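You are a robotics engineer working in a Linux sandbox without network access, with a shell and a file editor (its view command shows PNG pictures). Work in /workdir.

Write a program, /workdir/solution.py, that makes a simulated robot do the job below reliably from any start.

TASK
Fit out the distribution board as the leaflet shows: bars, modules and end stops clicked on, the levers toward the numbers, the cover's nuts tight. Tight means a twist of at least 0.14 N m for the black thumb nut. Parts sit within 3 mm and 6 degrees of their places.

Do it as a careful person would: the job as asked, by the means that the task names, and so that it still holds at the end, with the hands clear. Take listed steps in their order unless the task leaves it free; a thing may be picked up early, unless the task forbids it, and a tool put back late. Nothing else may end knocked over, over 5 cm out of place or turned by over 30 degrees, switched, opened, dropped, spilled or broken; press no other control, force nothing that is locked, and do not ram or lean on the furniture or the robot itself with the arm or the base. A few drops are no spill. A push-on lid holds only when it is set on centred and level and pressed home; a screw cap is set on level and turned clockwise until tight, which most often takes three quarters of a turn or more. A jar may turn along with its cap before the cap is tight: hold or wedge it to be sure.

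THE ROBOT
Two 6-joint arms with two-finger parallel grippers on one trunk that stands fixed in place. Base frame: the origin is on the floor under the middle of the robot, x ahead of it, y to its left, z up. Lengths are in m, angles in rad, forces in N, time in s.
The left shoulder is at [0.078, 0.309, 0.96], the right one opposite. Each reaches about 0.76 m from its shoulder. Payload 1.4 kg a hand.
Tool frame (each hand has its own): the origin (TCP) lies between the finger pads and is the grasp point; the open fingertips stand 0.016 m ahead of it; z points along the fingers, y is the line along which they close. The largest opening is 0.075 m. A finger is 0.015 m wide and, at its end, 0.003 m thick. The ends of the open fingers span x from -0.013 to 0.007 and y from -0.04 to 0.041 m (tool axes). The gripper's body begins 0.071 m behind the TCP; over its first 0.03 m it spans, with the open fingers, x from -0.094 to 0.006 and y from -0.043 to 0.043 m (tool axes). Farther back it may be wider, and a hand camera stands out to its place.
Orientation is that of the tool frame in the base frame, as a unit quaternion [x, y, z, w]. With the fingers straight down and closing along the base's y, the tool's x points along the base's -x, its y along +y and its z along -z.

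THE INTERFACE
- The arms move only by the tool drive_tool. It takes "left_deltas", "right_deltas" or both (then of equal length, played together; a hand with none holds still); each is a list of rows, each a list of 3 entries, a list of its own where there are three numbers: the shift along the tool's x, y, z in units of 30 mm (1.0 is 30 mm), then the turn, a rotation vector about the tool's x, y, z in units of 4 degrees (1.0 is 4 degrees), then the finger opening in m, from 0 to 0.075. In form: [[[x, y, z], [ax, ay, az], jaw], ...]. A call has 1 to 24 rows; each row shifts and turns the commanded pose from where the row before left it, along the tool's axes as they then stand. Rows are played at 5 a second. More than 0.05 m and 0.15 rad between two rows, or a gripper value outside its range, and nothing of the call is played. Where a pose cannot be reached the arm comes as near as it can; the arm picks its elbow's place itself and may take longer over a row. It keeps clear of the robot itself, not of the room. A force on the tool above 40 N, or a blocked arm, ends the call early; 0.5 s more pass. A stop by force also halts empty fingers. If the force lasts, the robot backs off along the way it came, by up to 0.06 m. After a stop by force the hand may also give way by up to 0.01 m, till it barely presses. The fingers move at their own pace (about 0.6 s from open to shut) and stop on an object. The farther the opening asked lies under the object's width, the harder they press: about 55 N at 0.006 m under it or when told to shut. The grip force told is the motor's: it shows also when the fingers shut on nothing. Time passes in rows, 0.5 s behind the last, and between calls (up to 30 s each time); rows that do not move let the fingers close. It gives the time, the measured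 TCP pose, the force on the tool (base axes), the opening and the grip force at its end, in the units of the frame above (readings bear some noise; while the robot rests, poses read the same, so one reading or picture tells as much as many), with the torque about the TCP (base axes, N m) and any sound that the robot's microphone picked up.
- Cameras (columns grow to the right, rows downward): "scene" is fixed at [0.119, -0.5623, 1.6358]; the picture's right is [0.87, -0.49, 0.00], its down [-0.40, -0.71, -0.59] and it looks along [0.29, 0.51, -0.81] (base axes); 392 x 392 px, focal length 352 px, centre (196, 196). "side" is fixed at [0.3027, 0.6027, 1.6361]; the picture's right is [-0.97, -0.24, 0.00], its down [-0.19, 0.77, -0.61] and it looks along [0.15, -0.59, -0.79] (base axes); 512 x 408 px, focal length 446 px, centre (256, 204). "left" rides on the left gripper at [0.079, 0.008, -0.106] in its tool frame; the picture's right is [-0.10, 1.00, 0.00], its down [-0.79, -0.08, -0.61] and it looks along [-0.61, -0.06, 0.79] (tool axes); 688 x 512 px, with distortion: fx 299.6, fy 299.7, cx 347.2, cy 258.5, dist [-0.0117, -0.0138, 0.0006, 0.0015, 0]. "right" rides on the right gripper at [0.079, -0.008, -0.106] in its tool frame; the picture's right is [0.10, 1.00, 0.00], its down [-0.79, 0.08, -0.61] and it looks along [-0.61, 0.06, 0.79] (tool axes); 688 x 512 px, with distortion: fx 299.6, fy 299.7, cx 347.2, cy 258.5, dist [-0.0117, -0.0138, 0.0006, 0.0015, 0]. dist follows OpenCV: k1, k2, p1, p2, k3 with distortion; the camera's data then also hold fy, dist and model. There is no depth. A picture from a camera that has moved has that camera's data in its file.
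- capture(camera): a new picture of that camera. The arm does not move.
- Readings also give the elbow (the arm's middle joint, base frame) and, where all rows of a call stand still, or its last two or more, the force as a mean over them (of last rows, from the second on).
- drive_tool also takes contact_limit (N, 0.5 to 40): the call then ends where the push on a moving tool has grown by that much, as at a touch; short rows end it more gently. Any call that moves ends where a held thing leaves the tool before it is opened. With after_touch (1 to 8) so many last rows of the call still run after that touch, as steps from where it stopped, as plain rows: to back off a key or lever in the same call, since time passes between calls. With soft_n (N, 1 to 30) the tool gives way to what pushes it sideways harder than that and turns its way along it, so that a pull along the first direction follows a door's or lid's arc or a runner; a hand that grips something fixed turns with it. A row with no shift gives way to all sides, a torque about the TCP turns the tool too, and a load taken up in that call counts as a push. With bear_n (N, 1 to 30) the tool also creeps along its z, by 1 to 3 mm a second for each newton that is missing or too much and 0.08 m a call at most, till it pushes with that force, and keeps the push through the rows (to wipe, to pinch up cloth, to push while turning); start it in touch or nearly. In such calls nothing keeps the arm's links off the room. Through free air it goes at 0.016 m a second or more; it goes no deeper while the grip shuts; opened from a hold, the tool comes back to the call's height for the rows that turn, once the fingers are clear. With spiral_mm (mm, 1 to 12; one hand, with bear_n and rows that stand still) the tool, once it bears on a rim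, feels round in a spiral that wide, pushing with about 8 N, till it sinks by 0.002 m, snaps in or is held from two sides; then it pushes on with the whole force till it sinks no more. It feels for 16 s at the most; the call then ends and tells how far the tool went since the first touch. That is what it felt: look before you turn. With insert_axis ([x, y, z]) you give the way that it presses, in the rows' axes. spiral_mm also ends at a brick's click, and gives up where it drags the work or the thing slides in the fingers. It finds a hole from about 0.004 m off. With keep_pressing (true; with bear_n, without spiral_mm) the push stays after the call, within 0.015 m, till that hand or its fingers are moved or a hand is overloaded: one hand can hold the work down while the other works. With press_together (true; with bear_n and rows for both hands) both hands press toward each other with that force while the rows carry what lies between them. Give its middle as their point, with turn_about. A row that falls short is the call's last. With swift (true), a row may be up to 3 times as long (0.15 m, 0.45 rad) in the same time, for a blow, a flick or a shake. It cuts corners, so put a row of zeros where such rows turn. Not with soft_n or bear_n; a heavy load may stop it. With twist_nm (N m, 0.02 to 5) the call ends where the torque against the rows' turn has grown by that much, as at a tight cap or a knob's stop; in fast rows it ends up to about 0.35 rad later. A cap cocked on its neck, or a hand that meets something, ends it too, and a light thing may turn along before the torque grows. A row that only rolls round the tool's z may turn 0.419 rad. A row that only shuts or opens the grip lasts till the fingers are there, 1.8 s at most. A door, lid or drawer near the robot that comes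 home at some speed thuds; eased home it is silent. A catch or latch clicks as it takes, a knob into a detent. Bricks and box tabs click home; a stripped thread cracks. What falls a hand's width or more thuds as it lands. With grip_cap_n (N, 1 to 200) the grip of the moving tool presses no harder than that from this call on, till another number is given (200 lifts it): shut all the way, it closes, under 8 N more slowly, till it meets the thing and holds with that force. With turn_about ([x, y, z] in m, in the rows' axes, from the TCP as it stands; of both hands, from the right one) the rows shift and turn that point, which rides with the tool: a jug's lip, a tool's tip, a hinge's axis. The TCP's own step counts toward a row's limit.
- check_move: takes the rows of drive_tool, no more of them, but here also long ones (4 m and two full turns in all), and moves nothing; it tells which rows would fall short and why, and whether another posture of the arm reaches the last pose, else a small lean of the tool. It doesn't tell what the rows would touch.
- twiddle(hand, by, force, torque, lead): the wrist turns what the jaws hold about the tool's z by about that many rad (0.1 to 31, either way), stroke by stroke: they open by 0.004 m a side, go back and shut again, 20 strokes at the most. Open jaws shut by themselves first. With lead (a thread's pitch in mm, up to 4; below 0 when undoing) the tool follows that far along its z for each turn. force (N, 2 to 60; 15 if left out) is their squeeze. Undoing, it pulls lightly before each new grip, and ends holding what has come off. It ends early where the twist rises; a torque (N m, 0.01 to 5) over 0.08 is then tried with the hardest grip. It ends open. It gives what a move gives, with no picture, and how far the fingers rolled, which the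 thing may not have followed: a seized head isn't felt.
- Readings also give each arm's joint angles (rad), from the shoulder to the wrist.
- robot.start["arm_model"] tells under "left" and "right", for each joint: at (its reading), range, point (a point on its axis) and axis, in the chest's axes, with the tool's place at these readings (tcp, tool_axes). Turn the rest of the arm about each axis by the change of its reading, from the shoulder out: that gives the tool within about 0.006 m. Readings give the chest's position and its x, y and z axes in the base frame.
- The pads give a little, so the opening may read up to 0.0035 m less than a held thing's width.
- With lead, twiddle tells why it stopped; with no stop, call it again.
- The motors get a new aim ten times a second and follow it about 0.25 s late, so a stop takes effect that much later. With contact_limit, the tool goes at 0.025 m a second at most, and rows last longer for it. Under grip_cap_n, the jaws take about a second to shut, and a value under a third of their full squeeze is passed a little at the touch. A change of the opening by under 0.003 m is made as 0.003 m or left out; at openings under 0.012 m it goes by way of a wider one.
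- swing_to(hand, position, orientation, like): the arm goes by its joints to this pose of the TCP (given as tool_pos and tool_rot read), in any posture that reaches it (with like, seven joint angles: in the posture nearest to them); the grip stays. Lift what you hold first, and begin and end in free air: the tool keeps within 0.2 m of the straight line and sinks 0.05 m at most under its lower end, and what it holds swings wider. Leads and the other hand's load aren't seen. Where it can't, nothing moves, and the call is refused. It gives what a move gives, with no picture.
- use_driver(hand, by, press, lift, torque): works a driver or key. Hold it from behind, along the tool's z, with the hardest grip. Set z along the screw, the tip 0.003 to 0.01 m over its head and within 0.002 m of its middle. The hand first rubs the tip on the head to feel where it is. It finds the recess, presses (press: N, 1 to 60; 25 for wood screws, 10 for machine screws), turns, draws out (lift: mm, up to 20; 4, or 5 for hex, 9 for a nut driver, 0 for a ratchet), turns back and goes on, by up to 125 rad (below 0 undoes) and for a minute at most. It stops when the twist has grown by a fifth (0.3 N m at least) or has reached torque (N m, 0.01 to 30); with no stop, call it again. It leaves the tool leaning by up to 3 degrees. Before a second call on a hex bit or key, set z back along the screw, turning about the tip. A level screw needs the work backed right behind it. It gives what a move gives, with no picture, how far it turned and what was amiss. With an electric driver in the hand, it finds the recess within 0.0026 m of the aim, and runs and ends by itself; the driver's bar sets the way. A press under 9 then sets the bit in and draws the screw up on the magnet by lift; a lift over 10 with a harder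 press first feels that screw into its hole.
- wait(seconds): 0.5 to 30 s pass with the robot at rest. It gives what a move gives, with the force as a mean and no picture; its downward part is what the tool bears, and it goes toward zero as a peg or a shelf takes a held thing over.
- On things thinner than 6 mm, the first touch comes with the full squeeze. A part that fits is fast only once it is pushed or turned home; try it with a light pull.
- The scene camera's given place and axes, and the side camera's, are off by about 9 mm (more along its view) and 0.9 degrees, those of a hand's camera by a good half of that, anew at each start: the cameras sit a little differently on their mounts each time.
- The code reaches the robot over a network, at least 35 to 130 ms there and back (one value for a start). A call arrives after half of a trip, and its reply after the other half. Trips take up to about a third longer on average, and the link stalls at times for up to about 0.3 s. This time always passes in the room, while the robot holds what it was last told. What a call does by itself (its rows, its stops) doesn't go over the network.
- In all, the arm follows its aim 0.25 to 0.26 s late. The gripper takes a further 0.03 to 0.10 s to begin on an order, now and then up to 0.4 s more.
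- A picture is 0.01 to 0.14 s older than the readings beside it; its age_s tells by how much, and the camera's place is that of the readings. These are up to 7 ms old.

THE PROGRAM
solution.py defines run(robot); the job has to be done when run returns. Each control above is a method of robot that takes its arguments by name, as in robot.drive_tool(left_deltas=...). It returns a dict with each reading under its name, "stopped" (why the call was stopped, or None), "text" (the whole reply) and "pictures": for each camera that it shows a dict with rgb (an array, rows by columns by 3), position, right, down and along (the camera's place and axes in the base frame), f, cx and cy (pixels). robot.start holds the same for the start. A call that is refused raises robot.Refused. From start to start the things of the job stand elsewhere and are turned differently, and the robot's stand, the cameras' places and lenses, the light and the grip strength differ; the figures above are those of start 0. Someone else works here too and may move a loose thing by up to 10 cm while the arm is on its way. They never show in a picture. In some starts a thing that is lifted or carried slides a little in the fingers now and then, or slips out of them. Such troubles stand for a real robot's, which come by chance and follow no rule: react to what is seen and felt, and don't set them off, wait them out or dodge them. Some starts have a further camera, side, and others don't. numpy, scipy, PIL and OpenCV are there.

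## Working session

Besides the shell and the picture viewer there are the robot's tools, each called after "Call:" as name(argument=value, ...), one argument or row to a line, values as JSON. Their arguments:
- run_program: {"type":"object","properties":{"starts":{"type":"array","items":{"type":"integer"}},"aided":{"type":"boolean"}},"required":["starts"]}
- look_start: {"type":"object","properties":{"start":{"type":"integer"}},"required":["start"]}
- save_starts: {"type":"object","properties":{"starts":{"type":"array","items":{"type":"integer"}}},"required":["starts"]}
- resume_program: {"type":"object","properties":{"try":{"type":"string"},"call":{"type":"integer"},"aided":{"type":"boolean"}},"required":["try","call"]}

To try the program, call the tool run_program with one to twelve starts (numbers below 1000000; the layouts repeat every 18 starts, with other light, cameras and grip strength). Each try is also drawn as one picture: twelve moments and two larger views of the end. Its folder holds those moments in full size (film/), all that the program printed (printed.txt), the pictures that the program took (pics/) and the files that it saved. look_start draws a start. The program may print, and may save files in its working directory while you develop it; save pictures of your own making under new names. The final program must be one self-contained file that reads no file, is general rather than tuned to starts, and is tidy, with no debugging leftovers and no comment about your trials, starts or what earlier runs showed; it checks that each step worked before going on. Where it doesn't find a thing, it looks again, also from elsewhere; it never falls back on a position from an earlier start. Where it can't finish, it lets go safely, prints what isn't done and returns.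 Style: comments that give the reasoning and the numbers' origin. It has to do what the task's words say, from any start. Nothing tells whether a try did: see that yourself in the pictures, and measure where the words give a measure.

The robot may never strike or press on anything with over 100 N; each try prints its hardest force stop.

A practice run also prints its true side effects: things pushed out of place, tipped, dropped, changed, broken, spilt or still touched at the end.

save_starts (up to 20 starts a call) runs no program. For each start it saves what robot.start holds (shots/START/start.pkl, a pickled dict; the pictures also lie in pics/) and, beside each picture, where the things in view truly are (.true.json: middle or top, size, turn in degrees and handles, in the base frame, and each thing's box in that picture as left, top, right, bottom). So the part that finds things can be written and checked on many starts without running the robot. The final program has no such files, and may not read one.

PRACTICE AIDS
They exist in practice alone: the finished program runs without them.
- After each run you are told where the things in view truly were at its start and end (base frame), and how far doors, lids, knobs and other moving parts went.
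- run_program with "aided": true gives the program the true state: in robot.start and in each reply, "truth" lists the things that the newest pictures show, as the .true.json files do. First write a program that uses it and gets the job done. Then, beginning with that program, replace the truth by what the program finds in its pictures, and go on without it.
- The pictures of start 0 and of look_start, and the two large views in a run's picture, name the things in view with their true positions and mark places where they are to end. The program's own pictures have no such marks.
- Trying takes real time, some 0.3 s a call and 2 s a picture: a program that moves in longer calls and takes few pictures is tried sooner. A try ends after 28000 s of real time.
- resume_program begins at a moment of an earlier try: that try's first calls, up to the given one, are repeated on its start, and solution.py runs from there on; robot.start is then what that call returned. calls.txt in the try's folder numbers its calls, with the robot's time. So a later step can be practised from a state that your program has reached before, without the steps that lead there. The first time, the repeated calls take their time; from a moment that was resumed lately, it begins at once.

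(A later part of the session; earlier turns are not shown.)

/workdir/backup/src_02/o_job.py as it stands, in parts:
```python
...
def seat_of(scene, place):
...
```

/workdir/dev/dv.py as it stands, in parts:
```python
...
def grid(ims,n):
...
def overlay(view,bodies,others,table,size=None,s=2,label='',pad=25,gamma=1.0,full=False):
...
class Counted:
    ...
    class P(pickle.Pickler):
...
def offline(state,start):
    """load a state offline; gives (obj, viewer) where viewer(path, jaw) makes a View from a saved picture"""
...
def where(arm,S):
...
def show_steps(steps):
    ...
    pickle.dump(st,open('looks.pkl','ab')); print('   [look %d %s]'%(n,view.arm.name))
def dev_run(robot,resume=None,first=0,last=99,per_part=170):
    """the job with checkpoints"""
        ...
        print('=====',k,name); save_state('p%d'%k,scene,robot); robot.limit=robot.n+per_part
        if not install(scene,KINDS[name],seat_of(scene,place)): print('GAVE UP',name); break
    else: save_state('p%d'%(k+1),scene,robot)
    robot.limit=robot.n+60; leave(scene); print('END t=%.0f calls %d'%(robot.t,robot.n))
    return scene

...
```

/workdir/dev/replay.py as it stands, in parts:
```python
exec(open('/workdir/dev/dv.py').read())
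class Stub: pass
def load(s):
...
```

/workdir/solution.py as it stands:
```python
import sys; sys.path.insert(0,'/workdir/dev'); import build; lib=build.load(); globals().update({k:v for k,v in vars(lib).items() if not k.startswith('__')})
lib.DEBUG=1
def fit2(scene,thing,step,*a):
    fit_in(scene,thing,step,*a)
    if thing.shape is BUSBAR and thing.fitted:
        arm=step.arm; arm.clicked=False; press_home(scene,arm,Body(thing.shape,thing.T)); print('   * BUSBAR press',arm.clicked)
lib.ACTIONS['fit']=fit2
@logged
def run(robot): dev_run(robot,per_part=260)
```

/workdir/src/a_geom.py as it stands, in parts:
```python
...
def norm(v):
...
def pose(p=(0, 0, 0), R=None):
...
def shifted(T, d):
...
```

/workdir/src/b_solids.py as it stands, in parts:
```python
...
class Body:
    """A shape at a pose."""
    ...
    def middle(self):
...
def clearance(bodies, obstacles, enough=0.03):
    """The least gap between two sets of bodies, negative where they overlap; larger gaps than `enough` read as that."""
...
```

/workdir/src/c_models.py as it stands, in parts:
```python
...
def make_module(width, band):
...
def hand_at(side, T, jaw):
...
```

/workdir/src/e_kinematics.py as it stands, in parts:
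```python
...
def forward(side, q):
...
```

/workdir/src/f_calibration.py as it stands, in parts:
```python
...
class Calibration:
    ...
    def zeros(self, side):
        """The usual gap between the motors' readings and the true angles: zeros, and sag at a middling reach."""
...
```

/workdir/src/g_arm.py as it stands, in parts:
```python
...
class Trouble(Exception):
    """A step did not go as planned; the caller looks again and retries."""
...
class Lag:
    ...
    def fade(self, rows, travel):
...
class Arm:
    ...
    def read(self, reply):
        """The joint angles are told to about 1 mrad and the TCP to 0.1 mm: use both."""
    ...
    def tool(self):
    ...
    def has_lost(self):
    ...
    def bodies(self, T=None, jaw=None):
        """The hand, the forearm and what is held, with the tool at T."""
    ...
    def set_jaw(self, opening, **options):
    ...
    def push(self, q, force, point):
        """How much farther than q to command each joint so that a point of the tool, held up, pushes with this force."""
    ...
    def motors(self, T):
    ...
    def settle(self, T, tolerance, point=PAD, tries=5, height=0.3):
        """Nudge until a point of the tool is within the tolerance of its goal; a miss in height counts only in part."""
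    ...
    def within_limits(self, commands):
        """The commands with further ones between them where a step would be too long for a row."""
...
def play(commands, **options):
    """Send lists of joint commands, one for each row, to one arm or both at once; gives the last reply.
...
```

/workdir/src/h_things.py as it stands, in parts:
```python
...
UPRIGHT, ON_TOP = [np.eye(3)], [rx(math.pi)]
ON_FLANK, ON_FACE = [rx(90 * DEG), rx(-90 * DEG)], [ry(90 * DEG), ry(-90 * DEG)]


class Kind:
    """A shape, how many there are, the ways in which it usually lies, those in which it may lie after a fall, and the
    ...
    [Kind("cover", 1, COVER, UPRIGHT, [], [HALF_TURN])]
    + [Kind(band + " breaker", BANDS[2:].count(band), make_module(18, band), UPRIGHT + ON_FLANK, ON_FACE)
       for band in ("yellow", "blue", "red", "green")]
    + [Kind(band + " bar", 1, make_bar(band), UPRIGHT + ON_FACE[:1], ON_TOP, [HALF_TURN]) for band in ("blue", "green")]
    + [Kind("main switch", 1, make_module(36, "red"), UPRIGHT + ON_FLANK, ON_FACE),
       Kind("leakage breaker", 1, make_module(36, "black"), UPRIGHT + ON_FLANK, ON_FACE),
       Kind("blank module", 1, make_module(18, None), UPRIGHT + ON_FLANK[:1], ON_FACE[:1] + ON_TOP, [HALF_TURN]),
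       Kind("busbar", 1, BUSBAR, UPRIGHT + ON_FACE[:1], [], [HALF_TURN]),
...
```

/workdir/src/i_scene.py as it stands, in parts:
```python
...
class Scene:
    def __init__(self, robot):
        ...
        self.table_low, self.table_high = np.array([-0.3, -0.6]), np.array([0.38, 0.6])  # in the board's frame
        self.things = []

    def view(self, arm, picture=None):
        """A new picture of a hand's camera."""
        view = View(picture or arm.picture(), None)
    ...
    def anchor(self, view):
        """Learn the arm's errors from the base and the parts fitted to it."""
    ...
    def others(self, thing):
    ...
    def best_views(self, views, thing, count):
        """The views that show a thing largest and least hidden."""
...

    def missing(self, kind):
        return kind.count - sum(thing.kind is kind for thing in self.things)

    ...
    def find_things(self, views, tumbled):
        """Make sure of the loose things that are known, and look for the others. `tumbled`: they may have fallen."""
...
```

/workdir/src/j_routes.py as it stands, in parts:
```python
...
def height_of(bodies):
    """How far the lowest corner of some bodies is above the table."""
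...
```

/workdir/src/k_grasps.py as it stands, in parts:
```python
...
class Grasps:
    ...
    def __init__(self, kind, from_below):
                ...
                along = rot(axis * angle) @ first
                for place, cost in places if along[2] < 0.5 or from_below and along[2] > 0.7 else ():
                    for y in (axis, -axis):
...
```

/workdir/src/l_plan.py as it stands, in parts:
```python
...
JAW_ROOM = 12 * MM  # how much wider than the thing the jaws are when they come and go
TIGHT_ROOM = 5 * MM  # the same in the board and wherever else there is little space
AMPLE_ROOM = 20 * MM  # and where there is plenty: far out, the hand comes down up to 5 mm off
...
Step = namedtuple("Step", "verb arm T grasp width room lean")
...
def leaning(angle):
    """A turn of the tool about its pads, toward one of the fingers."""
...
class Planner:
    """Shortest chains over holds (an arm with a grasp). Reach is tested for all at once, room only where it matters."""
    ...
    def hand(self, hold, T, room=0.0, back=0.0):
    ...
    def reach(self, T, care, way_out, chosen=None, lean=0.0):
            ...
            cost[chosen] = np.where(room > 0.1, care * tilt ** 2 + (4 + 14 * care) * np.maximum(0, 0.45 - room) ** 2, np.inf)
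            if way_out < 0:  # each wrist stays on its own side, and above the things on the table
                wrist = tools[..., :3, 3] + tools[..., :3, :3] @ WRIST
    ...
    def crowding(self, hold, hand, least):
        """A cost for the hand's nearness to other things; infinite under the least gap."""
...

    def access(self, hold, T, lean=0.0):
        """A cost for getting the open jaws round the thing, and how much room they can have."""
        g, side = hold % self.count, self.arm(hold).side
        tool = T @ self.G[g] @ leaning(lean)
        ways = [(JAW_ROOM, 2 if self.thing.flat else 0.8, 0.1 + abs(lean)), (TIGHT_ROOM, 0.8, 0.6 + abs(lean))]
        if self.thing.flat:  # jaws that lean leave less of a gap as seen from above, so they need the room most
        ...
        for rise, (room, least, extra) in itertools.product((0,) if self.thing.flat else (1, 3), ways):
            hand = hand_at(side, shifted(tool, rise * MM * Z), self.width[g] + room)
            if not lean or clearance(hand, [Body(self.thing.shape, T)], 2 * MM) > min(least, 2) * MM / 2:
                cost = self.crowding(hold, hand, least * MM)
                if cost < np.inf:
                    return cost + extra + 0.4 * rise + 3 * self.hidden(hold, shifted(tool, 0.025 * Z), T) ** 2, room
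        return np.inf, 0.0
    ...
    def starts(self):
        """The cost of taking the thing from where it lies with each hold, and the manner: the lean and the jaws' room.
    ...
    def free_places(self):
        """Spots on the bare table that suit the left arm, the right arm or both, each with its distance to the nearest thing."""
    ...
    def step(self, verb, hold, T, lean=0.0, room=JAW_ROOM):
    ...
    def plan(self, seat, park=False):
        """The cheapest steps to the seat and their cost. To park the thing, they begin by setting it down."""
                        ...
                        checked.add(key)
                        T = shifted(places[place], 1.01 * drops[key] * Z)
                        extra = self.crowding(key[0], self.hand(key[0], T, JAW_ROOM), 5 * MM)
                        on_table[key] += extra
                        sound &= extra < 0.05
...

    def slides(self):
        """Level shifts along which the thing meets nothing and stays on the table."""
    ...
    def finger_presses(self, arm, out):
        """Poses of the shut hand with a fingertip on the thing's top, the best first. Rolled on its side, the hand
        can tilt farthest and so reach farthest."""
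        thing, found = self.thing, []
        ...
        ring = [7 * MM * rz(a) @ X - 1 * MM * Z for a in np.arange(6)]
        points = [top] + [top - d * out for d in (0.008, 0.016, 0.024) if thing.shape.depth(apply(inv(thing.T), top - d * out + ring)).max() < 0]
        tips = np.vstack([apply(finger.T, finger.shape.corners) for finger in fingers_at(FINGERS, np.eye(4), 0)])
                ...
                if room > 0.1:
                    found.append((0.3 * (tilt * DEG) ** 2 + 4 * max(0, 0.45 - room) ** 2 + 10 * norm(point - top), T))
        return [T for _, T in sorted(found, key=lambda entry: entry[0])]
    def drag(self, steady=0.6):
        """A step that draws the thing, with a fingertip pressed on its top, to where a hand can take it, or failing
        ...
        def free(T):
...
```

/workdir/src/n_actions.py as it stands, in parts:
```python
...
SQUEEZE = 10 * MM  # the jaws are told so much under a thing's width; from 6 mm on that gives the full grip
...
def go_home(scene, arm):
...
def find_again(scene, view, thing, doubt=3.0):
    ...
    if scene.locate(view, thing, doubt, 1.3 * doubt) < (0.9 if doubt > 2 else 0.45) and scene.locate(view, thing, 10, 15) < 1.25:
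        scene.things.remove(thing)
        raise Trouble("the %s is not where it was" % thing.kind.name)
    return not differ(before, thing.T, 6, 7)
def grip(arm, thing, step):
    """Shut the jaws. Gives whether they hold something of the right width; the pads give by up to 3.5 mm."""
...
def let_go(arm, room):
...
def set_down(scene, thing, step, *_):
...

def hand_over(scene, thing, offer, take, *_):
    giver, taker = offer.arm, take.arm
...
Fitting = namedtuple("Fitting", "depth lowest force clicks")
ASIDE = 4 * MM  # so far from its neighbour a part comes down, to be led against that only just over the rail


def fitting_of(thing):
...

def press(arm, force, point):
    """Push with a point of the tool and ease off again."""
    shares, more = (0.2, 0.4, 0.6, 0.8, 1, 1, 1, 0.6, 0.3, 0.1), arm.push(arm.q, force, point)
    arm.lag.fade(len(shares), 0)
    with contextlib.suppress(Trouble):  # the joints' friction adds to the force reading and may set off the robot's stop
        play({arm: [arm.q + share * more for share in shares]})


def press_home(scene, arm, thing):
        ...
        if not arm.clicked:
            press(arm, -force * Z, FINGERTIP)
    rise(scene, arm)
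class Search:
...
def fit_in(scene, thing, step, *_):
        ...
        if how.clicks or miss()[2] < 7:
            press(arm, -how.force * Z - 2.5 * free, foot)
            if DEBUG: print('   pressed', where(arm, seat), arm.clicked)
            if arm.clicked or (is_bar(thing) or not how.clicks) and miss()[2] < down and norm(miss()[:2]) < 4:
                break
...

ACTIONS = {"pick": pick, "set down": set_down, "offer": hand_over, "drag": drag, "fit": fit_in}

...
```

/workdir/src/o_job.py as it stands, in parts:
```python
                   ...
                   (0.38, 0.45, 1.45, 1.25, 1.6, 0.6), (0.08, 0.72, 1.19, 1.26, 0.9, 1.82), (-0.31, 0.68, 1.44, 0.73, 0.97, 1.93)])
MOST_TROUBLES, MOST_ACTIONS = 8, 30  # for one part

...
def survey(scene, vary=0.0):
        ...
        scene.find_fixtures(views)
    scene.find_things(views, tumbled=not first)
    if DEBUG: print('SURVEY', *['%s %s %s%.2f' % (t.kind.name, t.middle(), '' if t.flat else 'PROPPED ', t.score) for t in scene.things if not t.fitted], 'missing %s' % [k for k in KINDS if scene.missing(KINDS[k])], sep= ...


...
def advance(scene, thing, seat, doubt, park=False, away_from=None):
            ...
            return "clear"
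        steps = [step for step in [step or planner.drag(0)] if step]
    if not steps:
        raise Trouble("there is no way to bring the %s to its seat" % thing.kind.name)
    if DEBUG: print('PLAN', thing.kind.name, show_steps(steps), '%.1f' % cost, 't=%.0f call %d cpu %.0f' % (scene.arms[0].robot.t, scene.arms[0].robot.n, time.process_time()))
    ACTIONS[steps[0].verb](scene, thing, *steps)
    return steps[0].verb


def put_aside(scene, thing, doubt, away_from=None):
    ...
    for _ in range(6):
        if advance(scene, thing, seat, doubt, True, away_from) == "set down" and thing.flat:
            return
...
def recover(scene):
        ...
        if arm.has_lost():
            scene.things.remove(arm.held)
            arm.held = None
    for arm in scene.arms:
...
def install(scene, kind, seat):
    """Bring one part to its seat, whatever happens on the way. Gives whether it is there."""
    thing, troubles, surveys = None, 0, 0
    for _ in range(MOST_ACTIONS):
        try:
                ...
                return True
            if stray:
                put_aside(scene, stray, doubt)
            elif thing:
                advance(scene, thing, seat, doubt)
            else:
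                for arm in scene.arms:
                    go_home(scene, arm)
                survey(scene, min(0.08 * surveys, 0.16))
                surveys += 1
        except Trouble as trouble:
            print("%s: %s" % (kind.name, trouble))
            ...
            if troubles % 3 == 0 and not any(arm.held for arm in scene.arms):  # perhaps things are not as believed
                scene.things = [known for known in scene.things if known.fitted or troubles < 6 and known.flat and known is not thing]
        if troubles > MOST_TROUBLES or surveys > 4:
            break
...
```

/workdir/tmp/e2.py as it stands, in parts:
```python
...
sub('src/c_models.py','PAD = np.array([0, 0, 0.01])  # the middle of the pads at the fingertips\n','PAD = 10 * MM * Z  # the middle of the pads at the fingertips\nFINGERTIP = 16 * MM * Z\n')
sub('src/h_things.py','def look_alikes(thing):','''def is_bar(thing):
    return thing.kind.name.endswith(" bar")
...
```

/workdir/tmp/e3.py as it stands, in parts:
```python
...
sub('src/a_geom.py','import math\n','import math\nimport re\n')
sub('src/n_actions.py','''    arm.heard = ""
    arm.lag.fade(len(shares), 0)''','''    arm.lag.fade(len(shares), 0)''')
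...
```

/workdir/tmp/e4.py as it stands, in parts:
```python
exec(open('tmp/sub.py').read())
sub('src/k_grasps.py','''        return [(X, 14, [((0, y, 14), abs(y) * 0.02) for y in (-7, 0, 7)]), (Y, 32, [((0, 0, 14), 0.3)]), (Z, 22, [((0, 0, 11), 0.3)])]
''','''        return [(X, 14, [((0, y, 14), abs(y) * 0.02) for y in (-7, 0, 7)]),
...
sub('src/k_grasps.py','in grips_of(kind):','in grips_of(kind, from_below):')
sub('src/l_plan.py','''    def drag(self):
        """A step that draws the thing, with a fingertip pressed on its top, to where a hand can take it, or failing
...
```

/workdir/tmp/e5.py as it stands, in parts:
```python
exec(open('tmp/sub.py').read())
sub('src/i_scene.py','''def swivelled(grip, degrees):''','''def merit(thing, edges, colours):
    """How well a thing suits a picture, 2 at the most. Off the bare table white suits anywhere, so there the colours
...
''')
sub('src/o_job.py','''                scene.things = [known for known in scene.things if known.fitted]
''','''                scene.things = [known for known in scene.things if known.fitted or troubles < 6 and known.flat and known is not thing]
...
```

```bash
cd /workdir; cp -r src backup/src_06; cat tmp/sub.py; cat src/b_solids.py | sed -n '60,144p'; cat > tmp/e1.py <<'E'
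exec(open('tmp/sub.py').read())
# --- press with a lean first; a new grip for a part that is down but does not click
f='src/n_actions.py'
sub(f,'''def press(arm, force, point):
    """Push with a point of the tool and ease off again."""
    shares, more = (0.2, 0.4, 0.6, 0.8, 1, 1, 1, 0.6, 0.3, 0.1), arm.push(arm.q, force, point)
    arm.lag.fade(len(shares), 0)
    with contextlib.suppress(Trouble):  # the joints' friction adds to the force reading and may set off the robot's stop
        play({arm: [arm.q + share * more for share in shares]})
''','''def press(arm, force, point, lean=np.zeros(3)):
    """Push down with a point of the tool and ease off again. A lean to the side comes first, while there is little friction."""
    shares = [(0.05, 1), (0.1, 1)] * bool(lean.any()) + [(0.2, 1), (0.4, 1), (0.6, 1), (0.8, 1)] + [(1, 1)] * 3 + [(0.6, 0.6), (0.3, 0.3), (0.1, 0)]
    more = np.array([arm.push(arm.q, -force * Z, point), arm.push(arm.q, lean, point)])
    arm.lag.fade(len(shares), 0)
    try:
        play({arm: [arm.q + share @ more for share in shares]})
    except Trouble:  # the joints' friction adds to the force reading and may set off the robot's stop
        if arm.has_lost():
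            raise


def grip_anew(arm, shift):
    """Let a part that is down on the rail stand up by itself, and take it again with the hand shifted."""
    thing = arm.held
    let_go(arm, TIGHT_ROOM)
    arm.settle(shifted(arm.tool(), shift), 1 * MM, tries=3)
    arm.set_jaw(max(0.0, arm.holding - SQUEEZE))
    arm.held, arm.grip, arm.grip_doubt = thing, inv(arm.tool()) @ thing.T, 2.5
    arm.first_grip = arm.grip
''')
sub(f,"press(arm, -force * Z, FINGERTIP)","press(arm, force, FINGERTIP)")
sub(f,'''            press(arm, -how.force * Z - 2.5 * free, foot)
            if DEBUG: print('   pressed', where(arm, seat), arm.clicked)
''','''            press(arm, how.force, foot, -LEAN * free)
            if DEBUG: print('   pressed', where(arm, seat), arm.clicked)
            if free.any() and not arm.clicked and miss()[2] < down and attempt:
                # It may sit askew in the hand, or the fingertips may touch its neighbour before it does.
                grip_anew(arm, 2.5 * MM * free)
                press(arm, how.force, arm.grip[:3, 3], -LEAN * free)
                if DEBUG: print('   * gripped anew', where(arm, seat), arm.clicked)
''')
sub(f,"ASIDE = 4 * MM  # so far from its neighbour a part comes down, to be led against that only just over the rail\n","ASIDE = 4 * MM  # so far from its neighbour a part comes down, to be led against that only just over the rail\nLEAN = 3.5  # N, against that neighbour\n")
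sub(f,"        scene.things.remove(thing)\n        raise Trouble(\"the %s is not where it was\"","        scene.forget(thing)\n        raise Trouble(\"the %s is not where it was\"")
# --- scene
f='src/i_scene.py'
sub(f,"        self.things = []\n","        self.things = []\n        self.surveyed = False  # nothing has gone missing since the last look over the table\n        self.letdowns = []  # the arm and the tool's pose of each step that has failed\n")
sub(f,"    def missing(self, kind):","    def forget(self, thing):\n        self.things.remove(thing)\n        self.surveyed = False\n\n    def missing(self, kind):")
# --- kinds
f='src/h_things.py'
sub(f,"ON_FLANK, ON_FACE = [rx(90 * DEG), rx(-90 * DEG)], [ry(90 * DEG), ry(-90 * DEG)]\n","ON_FLANK, ON_FACE = [rx(90 * DEG), rx(-90 * DEG)], [ry(90 * DEG), ry(-90 * DEG)]\n# A module that has fallen may also rest on the edges of its nose and of a shoulder, or on its lever.\nON_EDGES, ON_LEVER = [ry(129.8 * DEG), ry(-128.7 * DEG)], [ry(170.4 * DEG)]\n")
sub(f,"UPRIGHT + ON_FLANK, ON_FACE)\n","UPRIGHT + ON_FLANK, ON_FACE + ON_EDGES + ON_LEVER)\n")
s=open(f).read().replace("UPRIGHT + ON_FLANK, ON_FACE),","UPRIGHT + ON_FLANK, ON_FACE + ON_EDGES + ON_LEVER),").replace('make_module(18, None), UPRIGHT + ON_FLANK[:1], ON_FACE[:1] + ON_TOP,','make_module(18, None), UPRIGHT + ON_FLANK[:1], ON_FACE[:1] + ON_EDGES[:1] + ON_TOP,'); open(f,'w').write(s)
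sub('src/k_grasps.py',"if along[2] < 0.5 or from_below and along[2] > 0.7 else ():","if along[2] < 0.5 or from_below else ():")
# --- planner
f='src/l_plan.py'
sub(f,'''            if way_out < 0:  # each wrist''','''            for failed in (T for other, T in self.scene.letdowns if other is arm):
                cost[chosen] += 0.7 * np.exp(-np.square((tools - failed)[..., :3, :] * (2, 2, 2, 50)).sum((-2, -1)))
            if way_out < 0:  # each wrist''')
sub(f,'''    def access(self, hold, T, lean=0.0):''','''    def passage(self, hold, tool, room, least):
        """The crowding of a hand that shuts or opens. Its broad fingers would pinch a thing that stands behind the one meant."""
        side, width = self.arm(hold).side, self.width[hold % self.count]
        cost = self.crowding(hold, hand_at(side, tool, width + room), least)
        return cost if cost == np.inf else max(cost, self.crowding(hold, hand_at(side, tool, width - 2 * MM), min(least, 2 * MM)))

    def access(self, hold, T, lean=0.0):''')
sub(f,'''            hand = hand_at(side, shifted(tool, rise * MM * Z), self.width[g] + room)
            if not lean or clearance(hand, [Body(self.thing.shape, T)], 2 * MM) > min(least, 2) * MM / 2:
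                cost = self.crowding(hold, hand, least * MM)
                if cost < np.inf:
                    return''','''            higher = shifted(tool, rise * MM * Z)
            if not lean or clearance(hand_at(side, higher, self.width[g] + room), itself, 2 * MM) > min(least, 2) * MM / 2:
                cost = self.passage(hold, higher, room, least * MM)
                if cost < np.inf:
                    # A finger that comes down close by a module's nose may land on it.
                    cost += 1 - clearance(hand_at(side, tool, self.width[g] + AMPLE_ROOM), itself, 5 * MM) / (5 * MM)
                    return''')
sub(f,"        tool = T @ self.G[g] @ leaning(lean)\n        ways","        tool, itself = T @ self.G[g] @ leaning(lean), [Body(self.thing.shape, T)]\n        ways")
sub(f,'''                        T = shifted(places[place], 1.01 * drops[key] * Z)
                        extra = self.crowding(key[0], self.hand(key[0], T, JAW_ROOM), 5 * MM)
''','''                        tool = shifted(places[place], 1.01 * drops[key] * Z) @ self.G[key[0] % n]
                        extra = self.passage(key[0], tool, JAW_ROOM, 5 * MM)
''')
sub(f,"for d in (0.008, 0.016, 0.024) if","for d in np.arange(1, 6) * 8 * MM if")
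sub(f,"found.append((0.3 * (tilt * DEG) ** 2 + 4 * max(0, 0.45 - room) ** 2 + 10 * norm(point - top), T))","found.append((0.3 * (tilt * DEG) ** 2 + (tilt > 45) + 4 * max(0, 0.45 - room) ** 2 + 10 * norm(point - top), T))")
sub(f,"can tilt farthest and so reach farthest.\"\"\"","can tilt farthest and so reach farthest, but beyond 45 degrees it is the finger's smooth back that touches.\"\"\"")
# --- job
f='src/o_job.py'
sub(f,"    scene.find_things(views, tumbled=not first)\n","    scene.find_things(views, tumbled=not first)\n    scene.surveyed = True\n")
sub(f,"    ACTIONS[steps[0].verb](scene, thing, *steps)\n    return steps[0].verb\n",'''    step = steps[0]
    try:
        ACTIONS[step.verb](scene, thing, *steps)
    except Trouble:
        if not any(arm.has_lost() for arm in scene.arms):  # a slip comes by chance; anything else may happen again
            scene.letdowns.append((step.arm, step.T @ step.grasp))
        raise
    return step.verb
''')
sub(f,"            scene.things.remove(arm.held)\n","            scene.forget(arm.held)\n")
sub(f,'''            if stray:
                put_aside(scene, stray, doubt)
            elif thing:
                advance(scene, thing, seat, doubt)
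            else:
                for arm in scene.arms:
                    go_home(scene, arm)
                survey(scene, min(0.08 * surveys, 0.16))
                surveys += 1
''','''            if not (thing and scene.surveyed or any(arm.held for arm in scene.arms)):
                for arm in scene.arms:
                    go_home(scene, arm)
                survey(scene, min(0.08 * surveys, 0.16))
                surveys += 1
            elif stray:
                put_aside(scene, stray, doubt)
            else:
                advance(scene, thing, seat, doubt)
''')
sub(f,"MOST_TROUBLES, MOST_ACTIONS = 8, 30","MOST_TROUBLES, MOST_ACTIONS = 14, 60")
sub(f,"troubles > MOST_TROUBLES or surveys > 4","troubles > MOST_TROUBLES or surveys > 5 + troubles")
E
python tmp/e1.py; grep -n 'ON_EDGES' src/h_things.py | cut -c1-170
```

```text
def sub(f,a,b,n=1):
    f='/workdir/'+f; s=open(f).read(); assert a in s,(f,a); open(f,'w').write(s.replace(a,b) if n==0 else s.replace(a,b,n))
        self.lows = np.array([s.corners.min(0) for s in solids], np.float32)
        self.highs = np.array([s.corners.max(0) for s in solids], np.float32)
        self.middle, self.radius = (self.low + self.high) / 2, norm(self.high - self.low) / 2
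        self.corners = np.vstack([s.corners for s in solids if not s.print_only])
        points, tangents, source = [], [], []
        for k, s in enumerate(solids):
            for a, b, i, j in s.edges():
                length = norm(b - a) / MM
                if length < (1.0 if s.smooth else 1.9):
                    continue
                # Long edges get their samples farther apart: they would outvote the short ones.
                n = max(1, round(length / (spacing * max(1.0, math.sqrt(length / 40)))))
                for f in (np.arange(n) + 0.5) / n:
                    points.append(a + f * (b - a))
                    tangents.append(unit(b - a))
                    source.append((k, i, j))
        points = np.array(points)
        outside = self.depth(points) > -0.2 * MM
        self.points, self.tangents, self.source = points[outside], np.array(tangents)[outside], np.array(source)[outside]

    def depth(self, P):
        """Signed distance of points to the shape (negative inside; a little short near edges)."""
        d = np.asarray(P, np.float32) @ self.planes[:, :3].T + self.planes[:, 3]
        return np.maximum.reduceat(d, self.first, axis=1).min(1)

    def cast(self, origin, rays):
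        """Distance, paint and normal where the rays first meet the shape."""
        slope = rays.astype(np.float32) @ self.planes[:, :3].T
        slope[slope == 0] = 1e-9
        t = -(self.planes[:, :3] @ origin.astype(np.float32) + self.planes[:, 3]) / slope
        entering = np.where(slope < 0, t, np.float32(-np.inf))
        near = np.maximum.reduceat(entering, self.first, axis=1)
        far = np.minimum.reduceat(np.where(slope < 0, np.float32(np.inf), t), self.first, axis=1)
        near[(near > far) | (near < 0)] = np.inf
        k = near.argmin(1)
        dist = near[np.arange(len(k)), k]
        face = (entering == dist[:, None]).argmax(1)
        return dist, self.paints[k], self.planes[face, :3]


class Body:
    """A shape at a pose."""

    def __init__(self, shape, T):
        self.shape, self.T = shape, T

    def middle(self):
        return apply(self.T, self.shape.middle)


def cast(bodies, origin, rays, table):
    """What unit rays from one point meet first: distance, paint, normal and the body's index (-1: the table)."""
    normal = np.tile(table[:3, 2], (len(rays), 1))
    dist = ((table[:3, 3] - origin) @ table[:3, 2]) / np.minimum(rays @ table[:3, 2], -1e-3)
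    paint, owner = np.full(len(rays), PAINT["wood"]), np.full(len(rays), -1)
    for k, body in enumerate(bodies):
        R, shape = body.T[:3, :3], body.shape
        o, d = (origin - body.T[:3, 3]) @ R, rays @ R
        d[d == 0] = 1e-9
        a, b = (shape.low - 1e-4 - o) / d, (shape.high + 1e-4 - o) / d
        enter, leave = np.minimum(a, b).max(1), np.maximum(a, b).min(1)
        chosen = np.nonzero((enter <= leave) & (leave > 0) & (enter < dist))[0]
        for i in range(0, len(chosen), 1500):
            sel = chosen[i:i + 1500]
            t, p, n = shape.cast(o, d[sel])
            hit = t < dist[sel] + 1e-4 * (owner[sel] < 0)
            sel = sel[hit]
            dist[sel], paint[sel], normal[sel], owner[sel] = t[hit], p[hit], n[hit] @ R.T, k
    return dist, paint, normal, owner


def clearance(bodies, obstacles, enough=0.03):
    """The least gap between two sets of bodies, negative where they overlap; larger gaps than `enough` read as that."""
    least = enough
    for a in bodies:
        for b in obstacles:
            if norm(a.middle() - b.middle()) - a.shape.radius - b.shape.radius < least:
                relative = inv(b.T) @ a.T
                # Two convex solids that overlap have an edge of one inside the other.
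                for points, shape in ((apply(relative, a.shape.points), b.shape), (apply(inv(relative), b.shape.points), a.shape)):
                    margin = max(least, 0.0)
                    points = points[((points > shape.low - margin) & (points < shape.high + margin)).all(1)]
                    if len(points):
                        least = min(least, float(shape.depth(points).min()))
    return least
10:ON_EDGES, ON_LEVER = [ry(129.8 * DEG), ry(-128.7 * DEG)], [ry(170.4 * DEG)]
31:    + [Kind(band + " breaker", BANDS[2:].count(band), make_module(18, band), UPRIGHT + ON_FLANK, ON_FACE + ON_EDGES + ON_LEVER)
34:    + [Kind("main switch", 1, make_module(36, "red"), UPRIGHT + ON_FLANK, ON_FACE + ON_EDGES + ON_LEVER),
35:       Kind("leakage breaker", 1, make_module(36, "black"), UPRIGHT + ON_FLANK, ON_FACE + ON_EDGES + ON_LEVER),
36:       Kind("blank module", 1, make_module(18, None), UPRIGHT + ON_FLANK[:1], ON_FACE[:1] + ON_EDGES[:1] + ON_TOP, [HALF_TURN]),
```

```bash
cd /workdir; cat > tmp/e2.py <<'E'
exec(open('tmp/sub.py').read())
f='src/o_job.py'
sub(f,'''                scene.things = [known for known in scene.things if known.fitted or troubles < 6 and known.flat and known is not thing]
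''','''                for known in [known for known in scene.things if not known.fitted]:
                    if known is thing or not known.flat or troubles == 9:
                        scene.forget(known)
''')
sub(f,"    thing, troubles, surveys = None, 0, 0\n","    thing, troubles, surveys, scene.letdowns = None, 0, 0, []\n")
E
python tmp/e2.py
cat >> dev/dv.py <<'E'

def upgrade(sc):
    sc.__dict__.setdefault('surveyed',True); sc.__dict__.setdefault('letdowns',[]); return sc
_load_state=load_state
def load_state(path,robot): return upgrade(_load_state(path,robot))
E
cat > tmp/s.py <<'E'
"""python tmp/s.py RUN START STATE firstpic [forget kinds]: redo a survey offline"""
exec(open('dev/head.txt').read())
import re as _re
run,start,state,first=sys.argv[1],int(sys.argv[2]),sys.argv[3],int(sys.argv[4])
sc,viewer=offline(f'runs/{run}/{state}.state',start)
pics=sorted((int(os.path.basename(p).split('_')[0]),p) for p in glob.glob(f'runs/{run}/pics/*.png'))
pics=[p for n,p in pics if n>=first][:12]; print([os.path.basename(p) for p in pics])
for a in sc.arms:
    if a.held: sc.things.remove(a.held); a.held=None
for k in sys.argv[5:]: sc.things=[t for t in sc.things if t.fitted or t.kind.name!=k]
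views=[]
for l,r in zip(pics[::2],pics[1::2]):
    viewer(r,.05); views.append([viewer(l,.05),viewer(r,.05)])
views=[v for k in (0,3,4,2,5,1) for v in views[k]]
for v in views: sc.anchor(v)
known=[t.middle() for t in sc.things]; t0=time.process_time()
sc.find_things(views,True); print('cpu %.0f'%(time.process_time()-t0))
new=[t for t in sc.things if min(norm(t.middle()-m) for m in known)>.004]
for t in new: print(t.kind.name,t.middle(),'up',t.T[2,:3].round(2),t.flat,'%.2f'%t.score)
print('missing',[k for k in KINDS if sc.missing(KINDS[k])])
ims=[overlay(v,[t],sc.others(t),TABLE,size=(340,340)) for t in new for v in sc.best_views(views,t,4)]
if ims: cv2.imwrite('tmp/a.png',grid(ims,4))
pickle.dump([(t.kind.name,t.T,t.flat) for t in new],open('tmp/new.pkl','wb'))
for t in new:
    t0=time.process_time(); P=Planner(sc,t); st,c=P.plan(seat_of(sc,dict(SEATS)[t.kind.name])); print(show_steps(st),c,'cpu %.0f'%(time.process_time()-t0))
E
python tmp/s.py 047_start107 107 a286 328; python tmp/s.py 047_start107 107 a286 368
```

```text
['328_left.png', '329_right.png', '331_left.png', '332_right.png', '334_left.png', '335_right.png', '337_left.png', '338_right.png', '340_left.png', '341_right.png', '345_left.png', '346_right.png']
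cpu 10
busbar [0.39  0.45  0.743] up [-1. -0.  0.] True 1.58
yellow breaker [0.505 0.26  0.778] up [ 0.78  0.   -0.63] True 1.65
missing []
piL0/20 ofL47/20 taR44/6 fiR10/6 1.7607667909398204 cpu 3
piL19/18 ofL61/18 taR52/45 seR10/45 piR40/45 fiR40/45 3.6428741120104404 cpu 1
['368_left.png', '369_right.png', '371_left.png', '372_right.png', '374_left.png', '375_right.png', '377_left.png', '378_right.png', '380_left.png', '381_right.png', '383_left.png', '384_right.png']
cpu 10
busbar [0.389 0.45  0.743] up [-1. -0.  0.] True 1.55
yellow breaker [0.504 0.259 0.778] up [ 0.78  0.   -0.63] True 1.62
missing []
piL0/20 ofL47/20 taR44/6 fiR10/6 1.7607668356725967 cpu 3
piL19/18 ofL61/18 taR52/45 seR10/45 piR40/45 fiR40/45 3.6418327424977632 cpu 1
```

View /workdir/tmp/a.png

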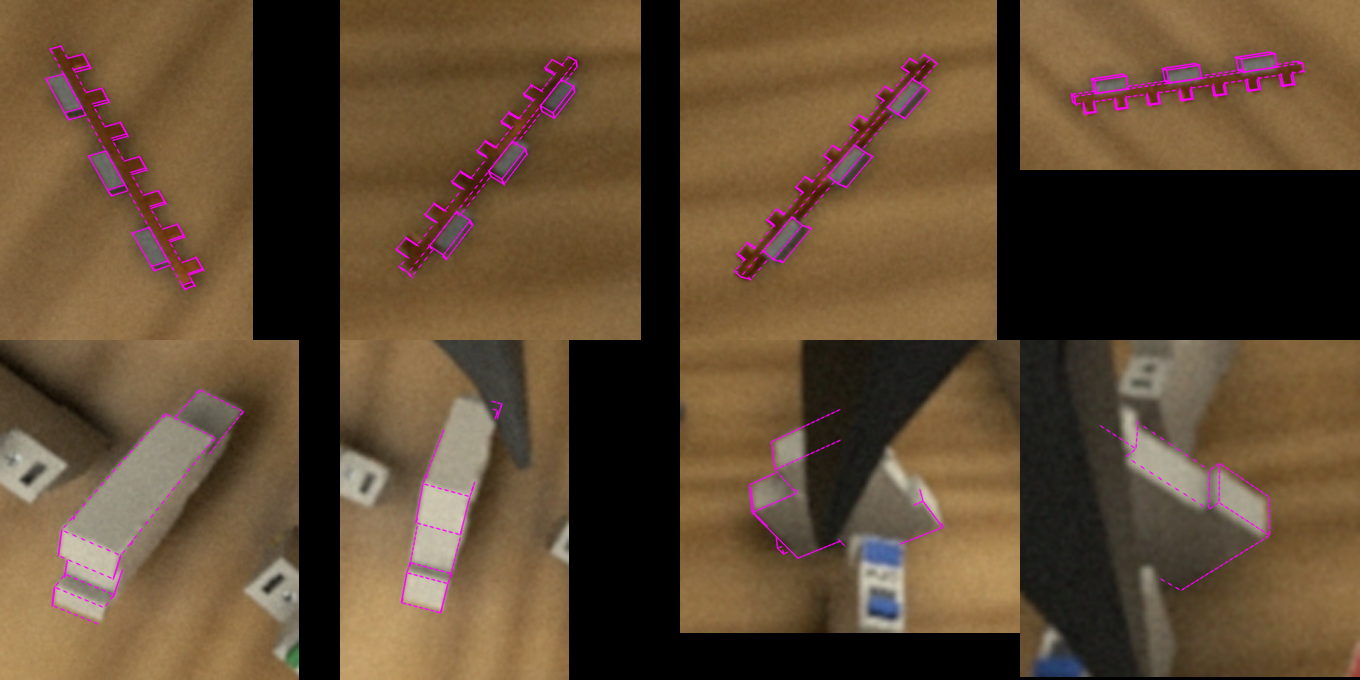

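```bash
cd /workdir; ls runs/047_start103/a69*.state runs/047_start105/a89*.state; (cat dev/head.txt; cat <<'E'
lib.DEBUG=1
@logged
def run(robot): dev_run(robot,resume='/workdir/runs/047_start103/a696.state',first=14,last=15,per_part=80)
E
) > solution.py
```

```text
runs/047_start103/a696.state
runs/047_start105/a894.state
```

Call:
resume_program(
  try="047_start103",
  call=696,
  aided=true,
)

```text
start 103: the program ran to its end; ended at 1129 s after 16 calls; force stops 0; side effects: none; picture: runs/049_start103/film.png
truly, at the start (base frame, m): black cable entry middle [0.629, 0.179, 0.751], turned 105.0 degrees; black cable entry middle [0.647, -0.359, 0.751], turned 116.0 degrees; copper busbar middle [0.437, 0.124, 0.743], turned -180.0 degrees; board cover middle [0.678, -0.04, 0.771], turned -90.0 degrees; wide red main switch middle [0.713, 0.192, 0.758], turned 18.0 degrees; wide black leakage breaker middle [0.51, -0.357, 0.758], turned 155.0 degrees; yellow band breaker middle [0.534, 0.157, 0.778], turned -86.0 degrees; blue band breaker middle [0.393, 0.217, 0.778], turned -99.0 degrees; blue band breaker middle [0.532, -0.268, 0.778], turned -95.0 degrees; red band breaker middle [0.414, -0.213, 0.778], turned -93.0 degrees; green band breaker middle [0.522, 0.244, 0.778], turned -85.0 degrees; red band breaker middle [0.404, 0.151, 0.778], turned -74.0 degrees; green band breaker middle [0.428, -0.29, 0.778], turned -92.0 degrees; plain blank module middle [0.603, -0.264, 0.775], turned 1.0 degrees; grey end stop middle [0.527, 0.352, 0.745], turned -33.0 degrees; black thumb nut middle [0.606, 0.324, 0.747], turned -135.0 degrees
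truly, at the end (base frame, m): black cable entry middle [0.407, 0.02, 0.755], turned 90.0 degrees; black cable entry middle [0.407, -0.1, 0.755], turned -90.0 degrees; copper busbar middle [0.437, 0.124, 0.743], turned -180.0 degrees; board cover middle [0.678, -0.04, 0.771], turned -90.0 degrees; wide red main switch middle [0.485, 0.05, 0.785], turned -90.0 degrees; wide black leakage breaker middle [0.485, 0.014, 0.785], turned -90.0 degrees; yellow band breaker middle [0.485, -0.013, 0.785], turned -90.0 degrees; blue band breaker middle [0.485, -0.031, 0.785], turned -90.0 degrees; blue band breaker middle [0.485, -0.049, 0.785], turned -90.0 degrees; red band breaker middle [0.485, -0.067, 0.785], turned -90.0 degrees; green band breaker middle [0.485, -0.121, 0.785], turned -90.0 degrees; red band breaker middle [0.485, -0.103, 0.785], turned -90.0 degrees; green band breaker middle [0.485, -0.085, 0.785], turned -90.0 degrees; plain blank module middle [0.485, -0.139, 0.782], turned 90.0 degrees; grey end stop middle [0.321, -0.303, 0.76], turned 91.0 degrees; black thumb nut middle [0.606, 0.324, 0.747], turned -135.0 degrees
```

```bash
cd /workdir; d=$(ls -d runs/* | tail -1); echo $d; grep -v -E 'anchor|look|STATE' $d/log.txt | cut -c1-170 | head -40
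```

```text
runs/049_start103
===== 14 end stop
PLAN end stop fiL50/48 1.2 t=0 call 696 cpu 2
   held end stop edges 0.81/0 colours 0.11 shown 1.00 [-0.1 -0.1 -0.1][-0.1 -0.3  0.1] wide 0.76 [ 0.  -0.1 -0.1][-0.2 -3.  -0. ]
   settle 3 [-0.812 -1.01   0.416] miss 1.3 room 0.67 [5.7 1.1 0.5]
   held end stop edges 0.86/0 colours 0.76 shown 0.66 [0.2 0.  0.2][-0. -0.  0.] wide 0.89 [-0.  -0.2  0.2][ 0.2 -1.5  0.1]
   hover off [-0.5  1.5  8.8] turn [0.1 0.1 0.1] F [2.4 0.3 1.2] w 47.0 [ 0.321 -0.303  0.76 ]
   lowered off [-0.9 -0.5 -0. ] turn [-0.   0.5  0.2] F [-0.4  2.3  3.7] w 47.0 [ 0.321 -0.303  0.76 ] aim [0. 0.]
   [call 708 drive_tool] None {'heard': 'snap'}
   pressed off [-0.4 -0.8  0. ] turn [-0.3  0.2 -0.2] F [-4.2 -0.6  0. ] w 47.0 [ 0.321 -0.303  0.76 ] True
   locate end stop edges 0.45/74 colours 0.60 shown 0.66 [ 0.842  3.171 -2.913] [-0.114 -0.251 -0.218]
   rests [ 0.938  3.072 -2.903] [-0.118 -0.25  -0.217] 1.04
END t=1129 calls 712
wall 52 cpu 3
```

```bash
cd /workdir; cat > tmp/sl.py <<'E'
exec(open('dev/head.txt').read())
for run in sorted(glob.glob('runs/0*_start*')):
    if run<'runs/'+sys.argv[1] or not os.path.exists(run+'/moves.pkl'): continue
    f=open(run+'/moves.pkl','rb'); M=[]
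    while True:
        try: M.append(pickle.load(f))
        except Exception: break
    t0=None; carries=0; out=[]; held=0
    for k,m in enumerate(M):
        if m['held'] and (k==0 or not M[k-1]['held']): t0=M[k-1]['t']; carries+=1
        if m['held']: held+=m['t']-M[k-1]['t']
        if m['stopped'] and 'left the tool' in m['stopped']:
            T=forward(m['side'],m['after']); out.append('   %d %s %s after %.1fs at %s z=%.0f %s'%(m['n'],m['held'],m['who'][1:],m['t']-t0,T[:2,3].round(2),(T[2,3]-.74)*1e3,m['stopped'][11:17]))
    log=open(run+'/log.txt').read(); slid=[l.split('slid')[1] for l in log.split('\n') if '* slid' in l]
    if out or carries>25: print(run[5:],'carries',carries,'held %.0f s'%held,'slid',len(slid)); print(*out,sep='\n',end='\n'*bool(out))
E
python tmp/sl.py 030 | head -70
```

```text
034_start0 carries 3 held 56 s slid 0
   182 None ['fit_nut', 'advance'] after 248.5s at [0.49 0.12] z=91 row 14
   200 thumb nut ['descend', 'fit_nut'] after 9.3s at [0.49 0.09] z=124 row 1 
035_start12 carries 3 held 68 s slid 0
   416 None ['tighten', 'install'] after 297.1s at [ 0.5  -0.17] z=91 row 6 
041_start2 carries 32 held 773 s slid 4
041_start6 carries 16 held 252 s slid 0
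   319 None ['rise', 'recover'] after 2.2s at [0.32 0.14] z=93 row 1 
041_start9 carries 32 held 828 s slid 18
047_start100 carries 35 held 643 s slid 4
047_start101 carries 34 held 520 s slid 2
047_start102 carries 26 held 628 s slid 5
   38 blue bar ['travel', 'hand_over'] after 6.7s at [0.47 0.35] z=114 row 6 
   482 blue breaker ['rise', 'pick'] after 3.0s at [ 0.55 -0.24] z=119 row 8 
   510 blue breaker ['rise', 'pick'] after 2.4s at [ 0.53 -0.23] z=116 row 8 
047_start103 carries 29 held 612 s slid 3
047_start104 carries 35 held 514 s slid 0
047_start105 carries 29 held 727 s slid 1
   274 main switch ['travel', 'hover'] after 3.2s at [0.32 0.14] z=96 row 1 
047_start106 carries 32 held 521 s slid 0
047_start107 carries 13 held 160 s slid 0
   287 yellow breaker ['travel', 'hover'] after 5.8s at [0.44 0.09] z=193 row 10
047_start108 carries 35 held 612 s slid 0
047_start109 carries 23 held 375 s slid 2
   721 green breaker ['travel', 'hover'] after 4.4s at [0.51 0.21] z=130 row 4 
```

```bash
cd /workdir; cat > tmp/e3.py <<'E'
exec(open('tmp/sub.py').read())
f='src/l_plan.py'
sub(f,'''    def slides(self):''','''    def way_down(self):
        """Where no chain leads on: a step that takes the thing anyhow, or lays it on a free spot just as it hangs from
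        an upright hand, so that it may fall over; or None."""
        arm = self.holder
        if not arm:
            start, manners = self.starts()
            return self.step("pick", start.argmin(), self.thing.T, *manners[start.argmin()]) if start.min() < np.inf else None
        for (spot, _), yaw in itertools.product(self.free_places(), np.arange(0, 360, 30) * DEG):
            tool = pose(spot, rz(yaw) @ DOWN)
            tool = shifted(tool, (1 * MM - height_of(arm.bodies(tool))) * Z)
            if (arm.calibration.motors(arm.side, shifted(tool, 0.04 * Z))[1] > 0.15
                    and clearance(arm.bodies(tool, arm.holding + JAW_ROOM), self.obstacles) > 0.01):
                return Step("lay down", arm, tool @ arm.grip, inv(arm.grip), arm.holding, JAW_ROOM, 0.0)
        return None

    def slides(self):''')
f='src/n_actions.py'
sub(f,'''def hand_over(scene''','''def lay_down(scene, thing, step):
    set_down(scene, thing, step)
    scene.forget(thing)


def hand_over(scene''')
sub(f,'"set down": set_down,','"set down": set_down, "lay down": lay_down,')
f='src/o_job.py'
sub(f,'''        steps = [step for step in [step or planner.drag(0)] if step]
    if not steps:
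''','''        steps = [step or planner.drag(0)]
    elif not steps and (park or planner.holder):
        steps = [planner.way_down()]
    if not any(steps):
''')
sub(f,'''        if advance(scene, thing, seat, doubt, True, away_from) == "set down" and thing.flat:''','''        if advance(scene, thing, seat, doubt, True, away_from).endswith("down") and thing.flat:''')
E
python tmp/e3.py
python - <<'E'
s=open('/workdir/dev/dv.py').read()
s=s.replace("def dev_run(robot,resume=None,first=0,last=99,per_part=170):","def dev_run(robot,resume=None,first=0,last=99,per_part=170,go_on=0):")
s=s.replace("""        if not install(scene,KINDS[name],seat_of(scene,place)): print('GAVE UP',name); break
""","""        try: ok=install(scene,KINDS[name],seat_of(scene,place))
        except Watchdog: ok=False; print('WATCHDOG')
        if not ok:
            print('GAVE UP',name); go_on-=1
            if go_on<0: break
""")
s=s.replace("robot.limit=robot.n+60; leave(scene)","robot.limit=robot.n+80; leave(scene)")
s+='''
def emulate_slips(chance):
    """practice only: open the jaws at a random row early in some carries, to try the recovery"""
    import inspect
    rng=np.random.default_rng(); G=globals(); real_play,real_grip,real_rows=play,grip,Arm.rows
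    def grip_(arm,thing,step):
        arm.fate=int(rng.integers(3,24)) if step.verb=='pick' and rng.random()<chance else 10**9
        return real_grip(arm,thing,step)
    def rows_(arm,commands,jaw):
        r=real_rows(arm,commands,jaw)
        for x in r[arm.__dict__.get('open_at',99):]: x[2]=min(0.075,arm.holding+0.016)
        return r
    def play_(commands,**options):
        arm=next(iter(commands))
        if arm.held and inspect.stack(0)[2].function in('rise','travel'):
            qs=arm.within_limits(commands[arm]); k=arm.__dict__.get('fate',10**9)
            if k<min(len(qs),21):
                arm.open_at=k; arm.fate=10**9
                try: real_play({arm:(qs+qs[-1:]*3)[:k+3]})
                finally: arm.open_at=99
                arm.closed=1.0; print('DROP',arm.held.kind.name,arm.held.middle(),'height %.0f'%(height_of([arm.held])/MM),'call',arm.robot.n)
                raise Trouble('the %s has slipped (emulated)'%arm.held.kind.name)
            arm.fate=max(0,k-len(qs))
        return real_play(commands,**options)
    G['play'],G['grip'],Arm.rows=play_,grip_,rows_
'''
open('/workdir/dev/dv.py','w').write(s)
E
cat dev/build.py; cat dev/st.sh; (cat dev/head.txt; cat <<'E'
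lib.DEBUG=1
emulate_slips(0.25)
@logged
def run(robot): dev_run(robot,per_part=260,go_on=1)
E
) > dev/stress.py; cp dev/stress.py solution.py; (timeout 900 python tmp/p.py 1 | cut -c1-150 | tail -22)
```

```text
"""concatenate src into dev/lib.py (with dev helpers) and import it"""
import glob,sys,os,importlib.util
def source(): return ''.join(open(f).read() for f in sorted(glob.glob('/workdir/src/[a-y]_*.py')))
def load():
    import types
    m=types.ModuleType('lib'); sys.modules['lib']=m
    for f in ('dv',): exec(compile(open('/workdir/dev/%s.py'%f).read(),'/workdir/dev/%s.py'%f,'exec'),m.__dict__)
    return m
for d in /workdir/runs/$1*; do echo "$(basename $d): $(grep '=====' $d/log.txt | tail -1) | $(grep -E 'GAVE|END|wall|Error|Watchdog$' $d/log.txt | grep -v 'if not' | tr '\n' ' ' | cut -c1-200)"; done
blbar: piL0/22 ofL47/22 taR49/12 fiR40/12 2.3 3.8s
grbar: piR10/12 fiR10/12 0.5 3.4s
catry: drag80/44 piL40/32 seL40/32 piR0/14 fiR0/14 1.7 3.1s
catry: piR50/32! seR50/32 piR0/14 fiR0/14 3.0 1.7s
match: drag199/44 piL0/46 seL0/46 piL50/45 seL40/45 piR20/45 fiR20/45 3.9 1.7s
leker: piR0/45 seR0/45 piR30/45 fiR60/45 2.7 1.0s
yeker: piL20/18 seL20/18 piR40/45 fiR40/45 2.3 1.4s
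blker: piL0/45 seL0/45 piR40/45 fiR40/45 2.0 1.3s
blker: piR10/18 seR10/18 piR40/45 fiR40/45 2.2 1.2s
reker: piR40/45 fiR40/45 1.5 0.6s
grker: piL10/18 seL10/18 piR20/45 fiR20/45 1.9 1.1s
reker: piR10/45 fiR10/45 0.6 0.6s
grker: piR10/45 fiR10/45 0.4 0.5s
blule: piR30/46 seR30/46 piR50/45 fiR40/45 3.0 1.4s
entop: piL0/48 ofL24/48 taR68/10 seR10/10 piL50/48 fiL50/48 4.4 2.2s
entop: drag100/39 piR30/35 ofR53/35 taL50/48 seL10/48 piR10/48 fiR10/48 3.5 4.3s
bubar: piR0/12 seR0/12 piL0/20 ofL47/20 taR44/6 fiR10/6 4.3 3.9s
cover: piR40/6 fiR40/6 1.9 2.7s
thnut: piL20/22 fiL20/22 0.4 1.4s
thnut: piR10/22 fiR10/22 0.1 3.0s
1 40s catry: drag80/44 piL40/32 seL40/32 piR0/14 fiR0/14 1.7 | match: drag199/44 piL0/46 seL0/46 piL50/45 seL40/45 piR20/45 fiR20/45 3.9 | entop: piL0
```

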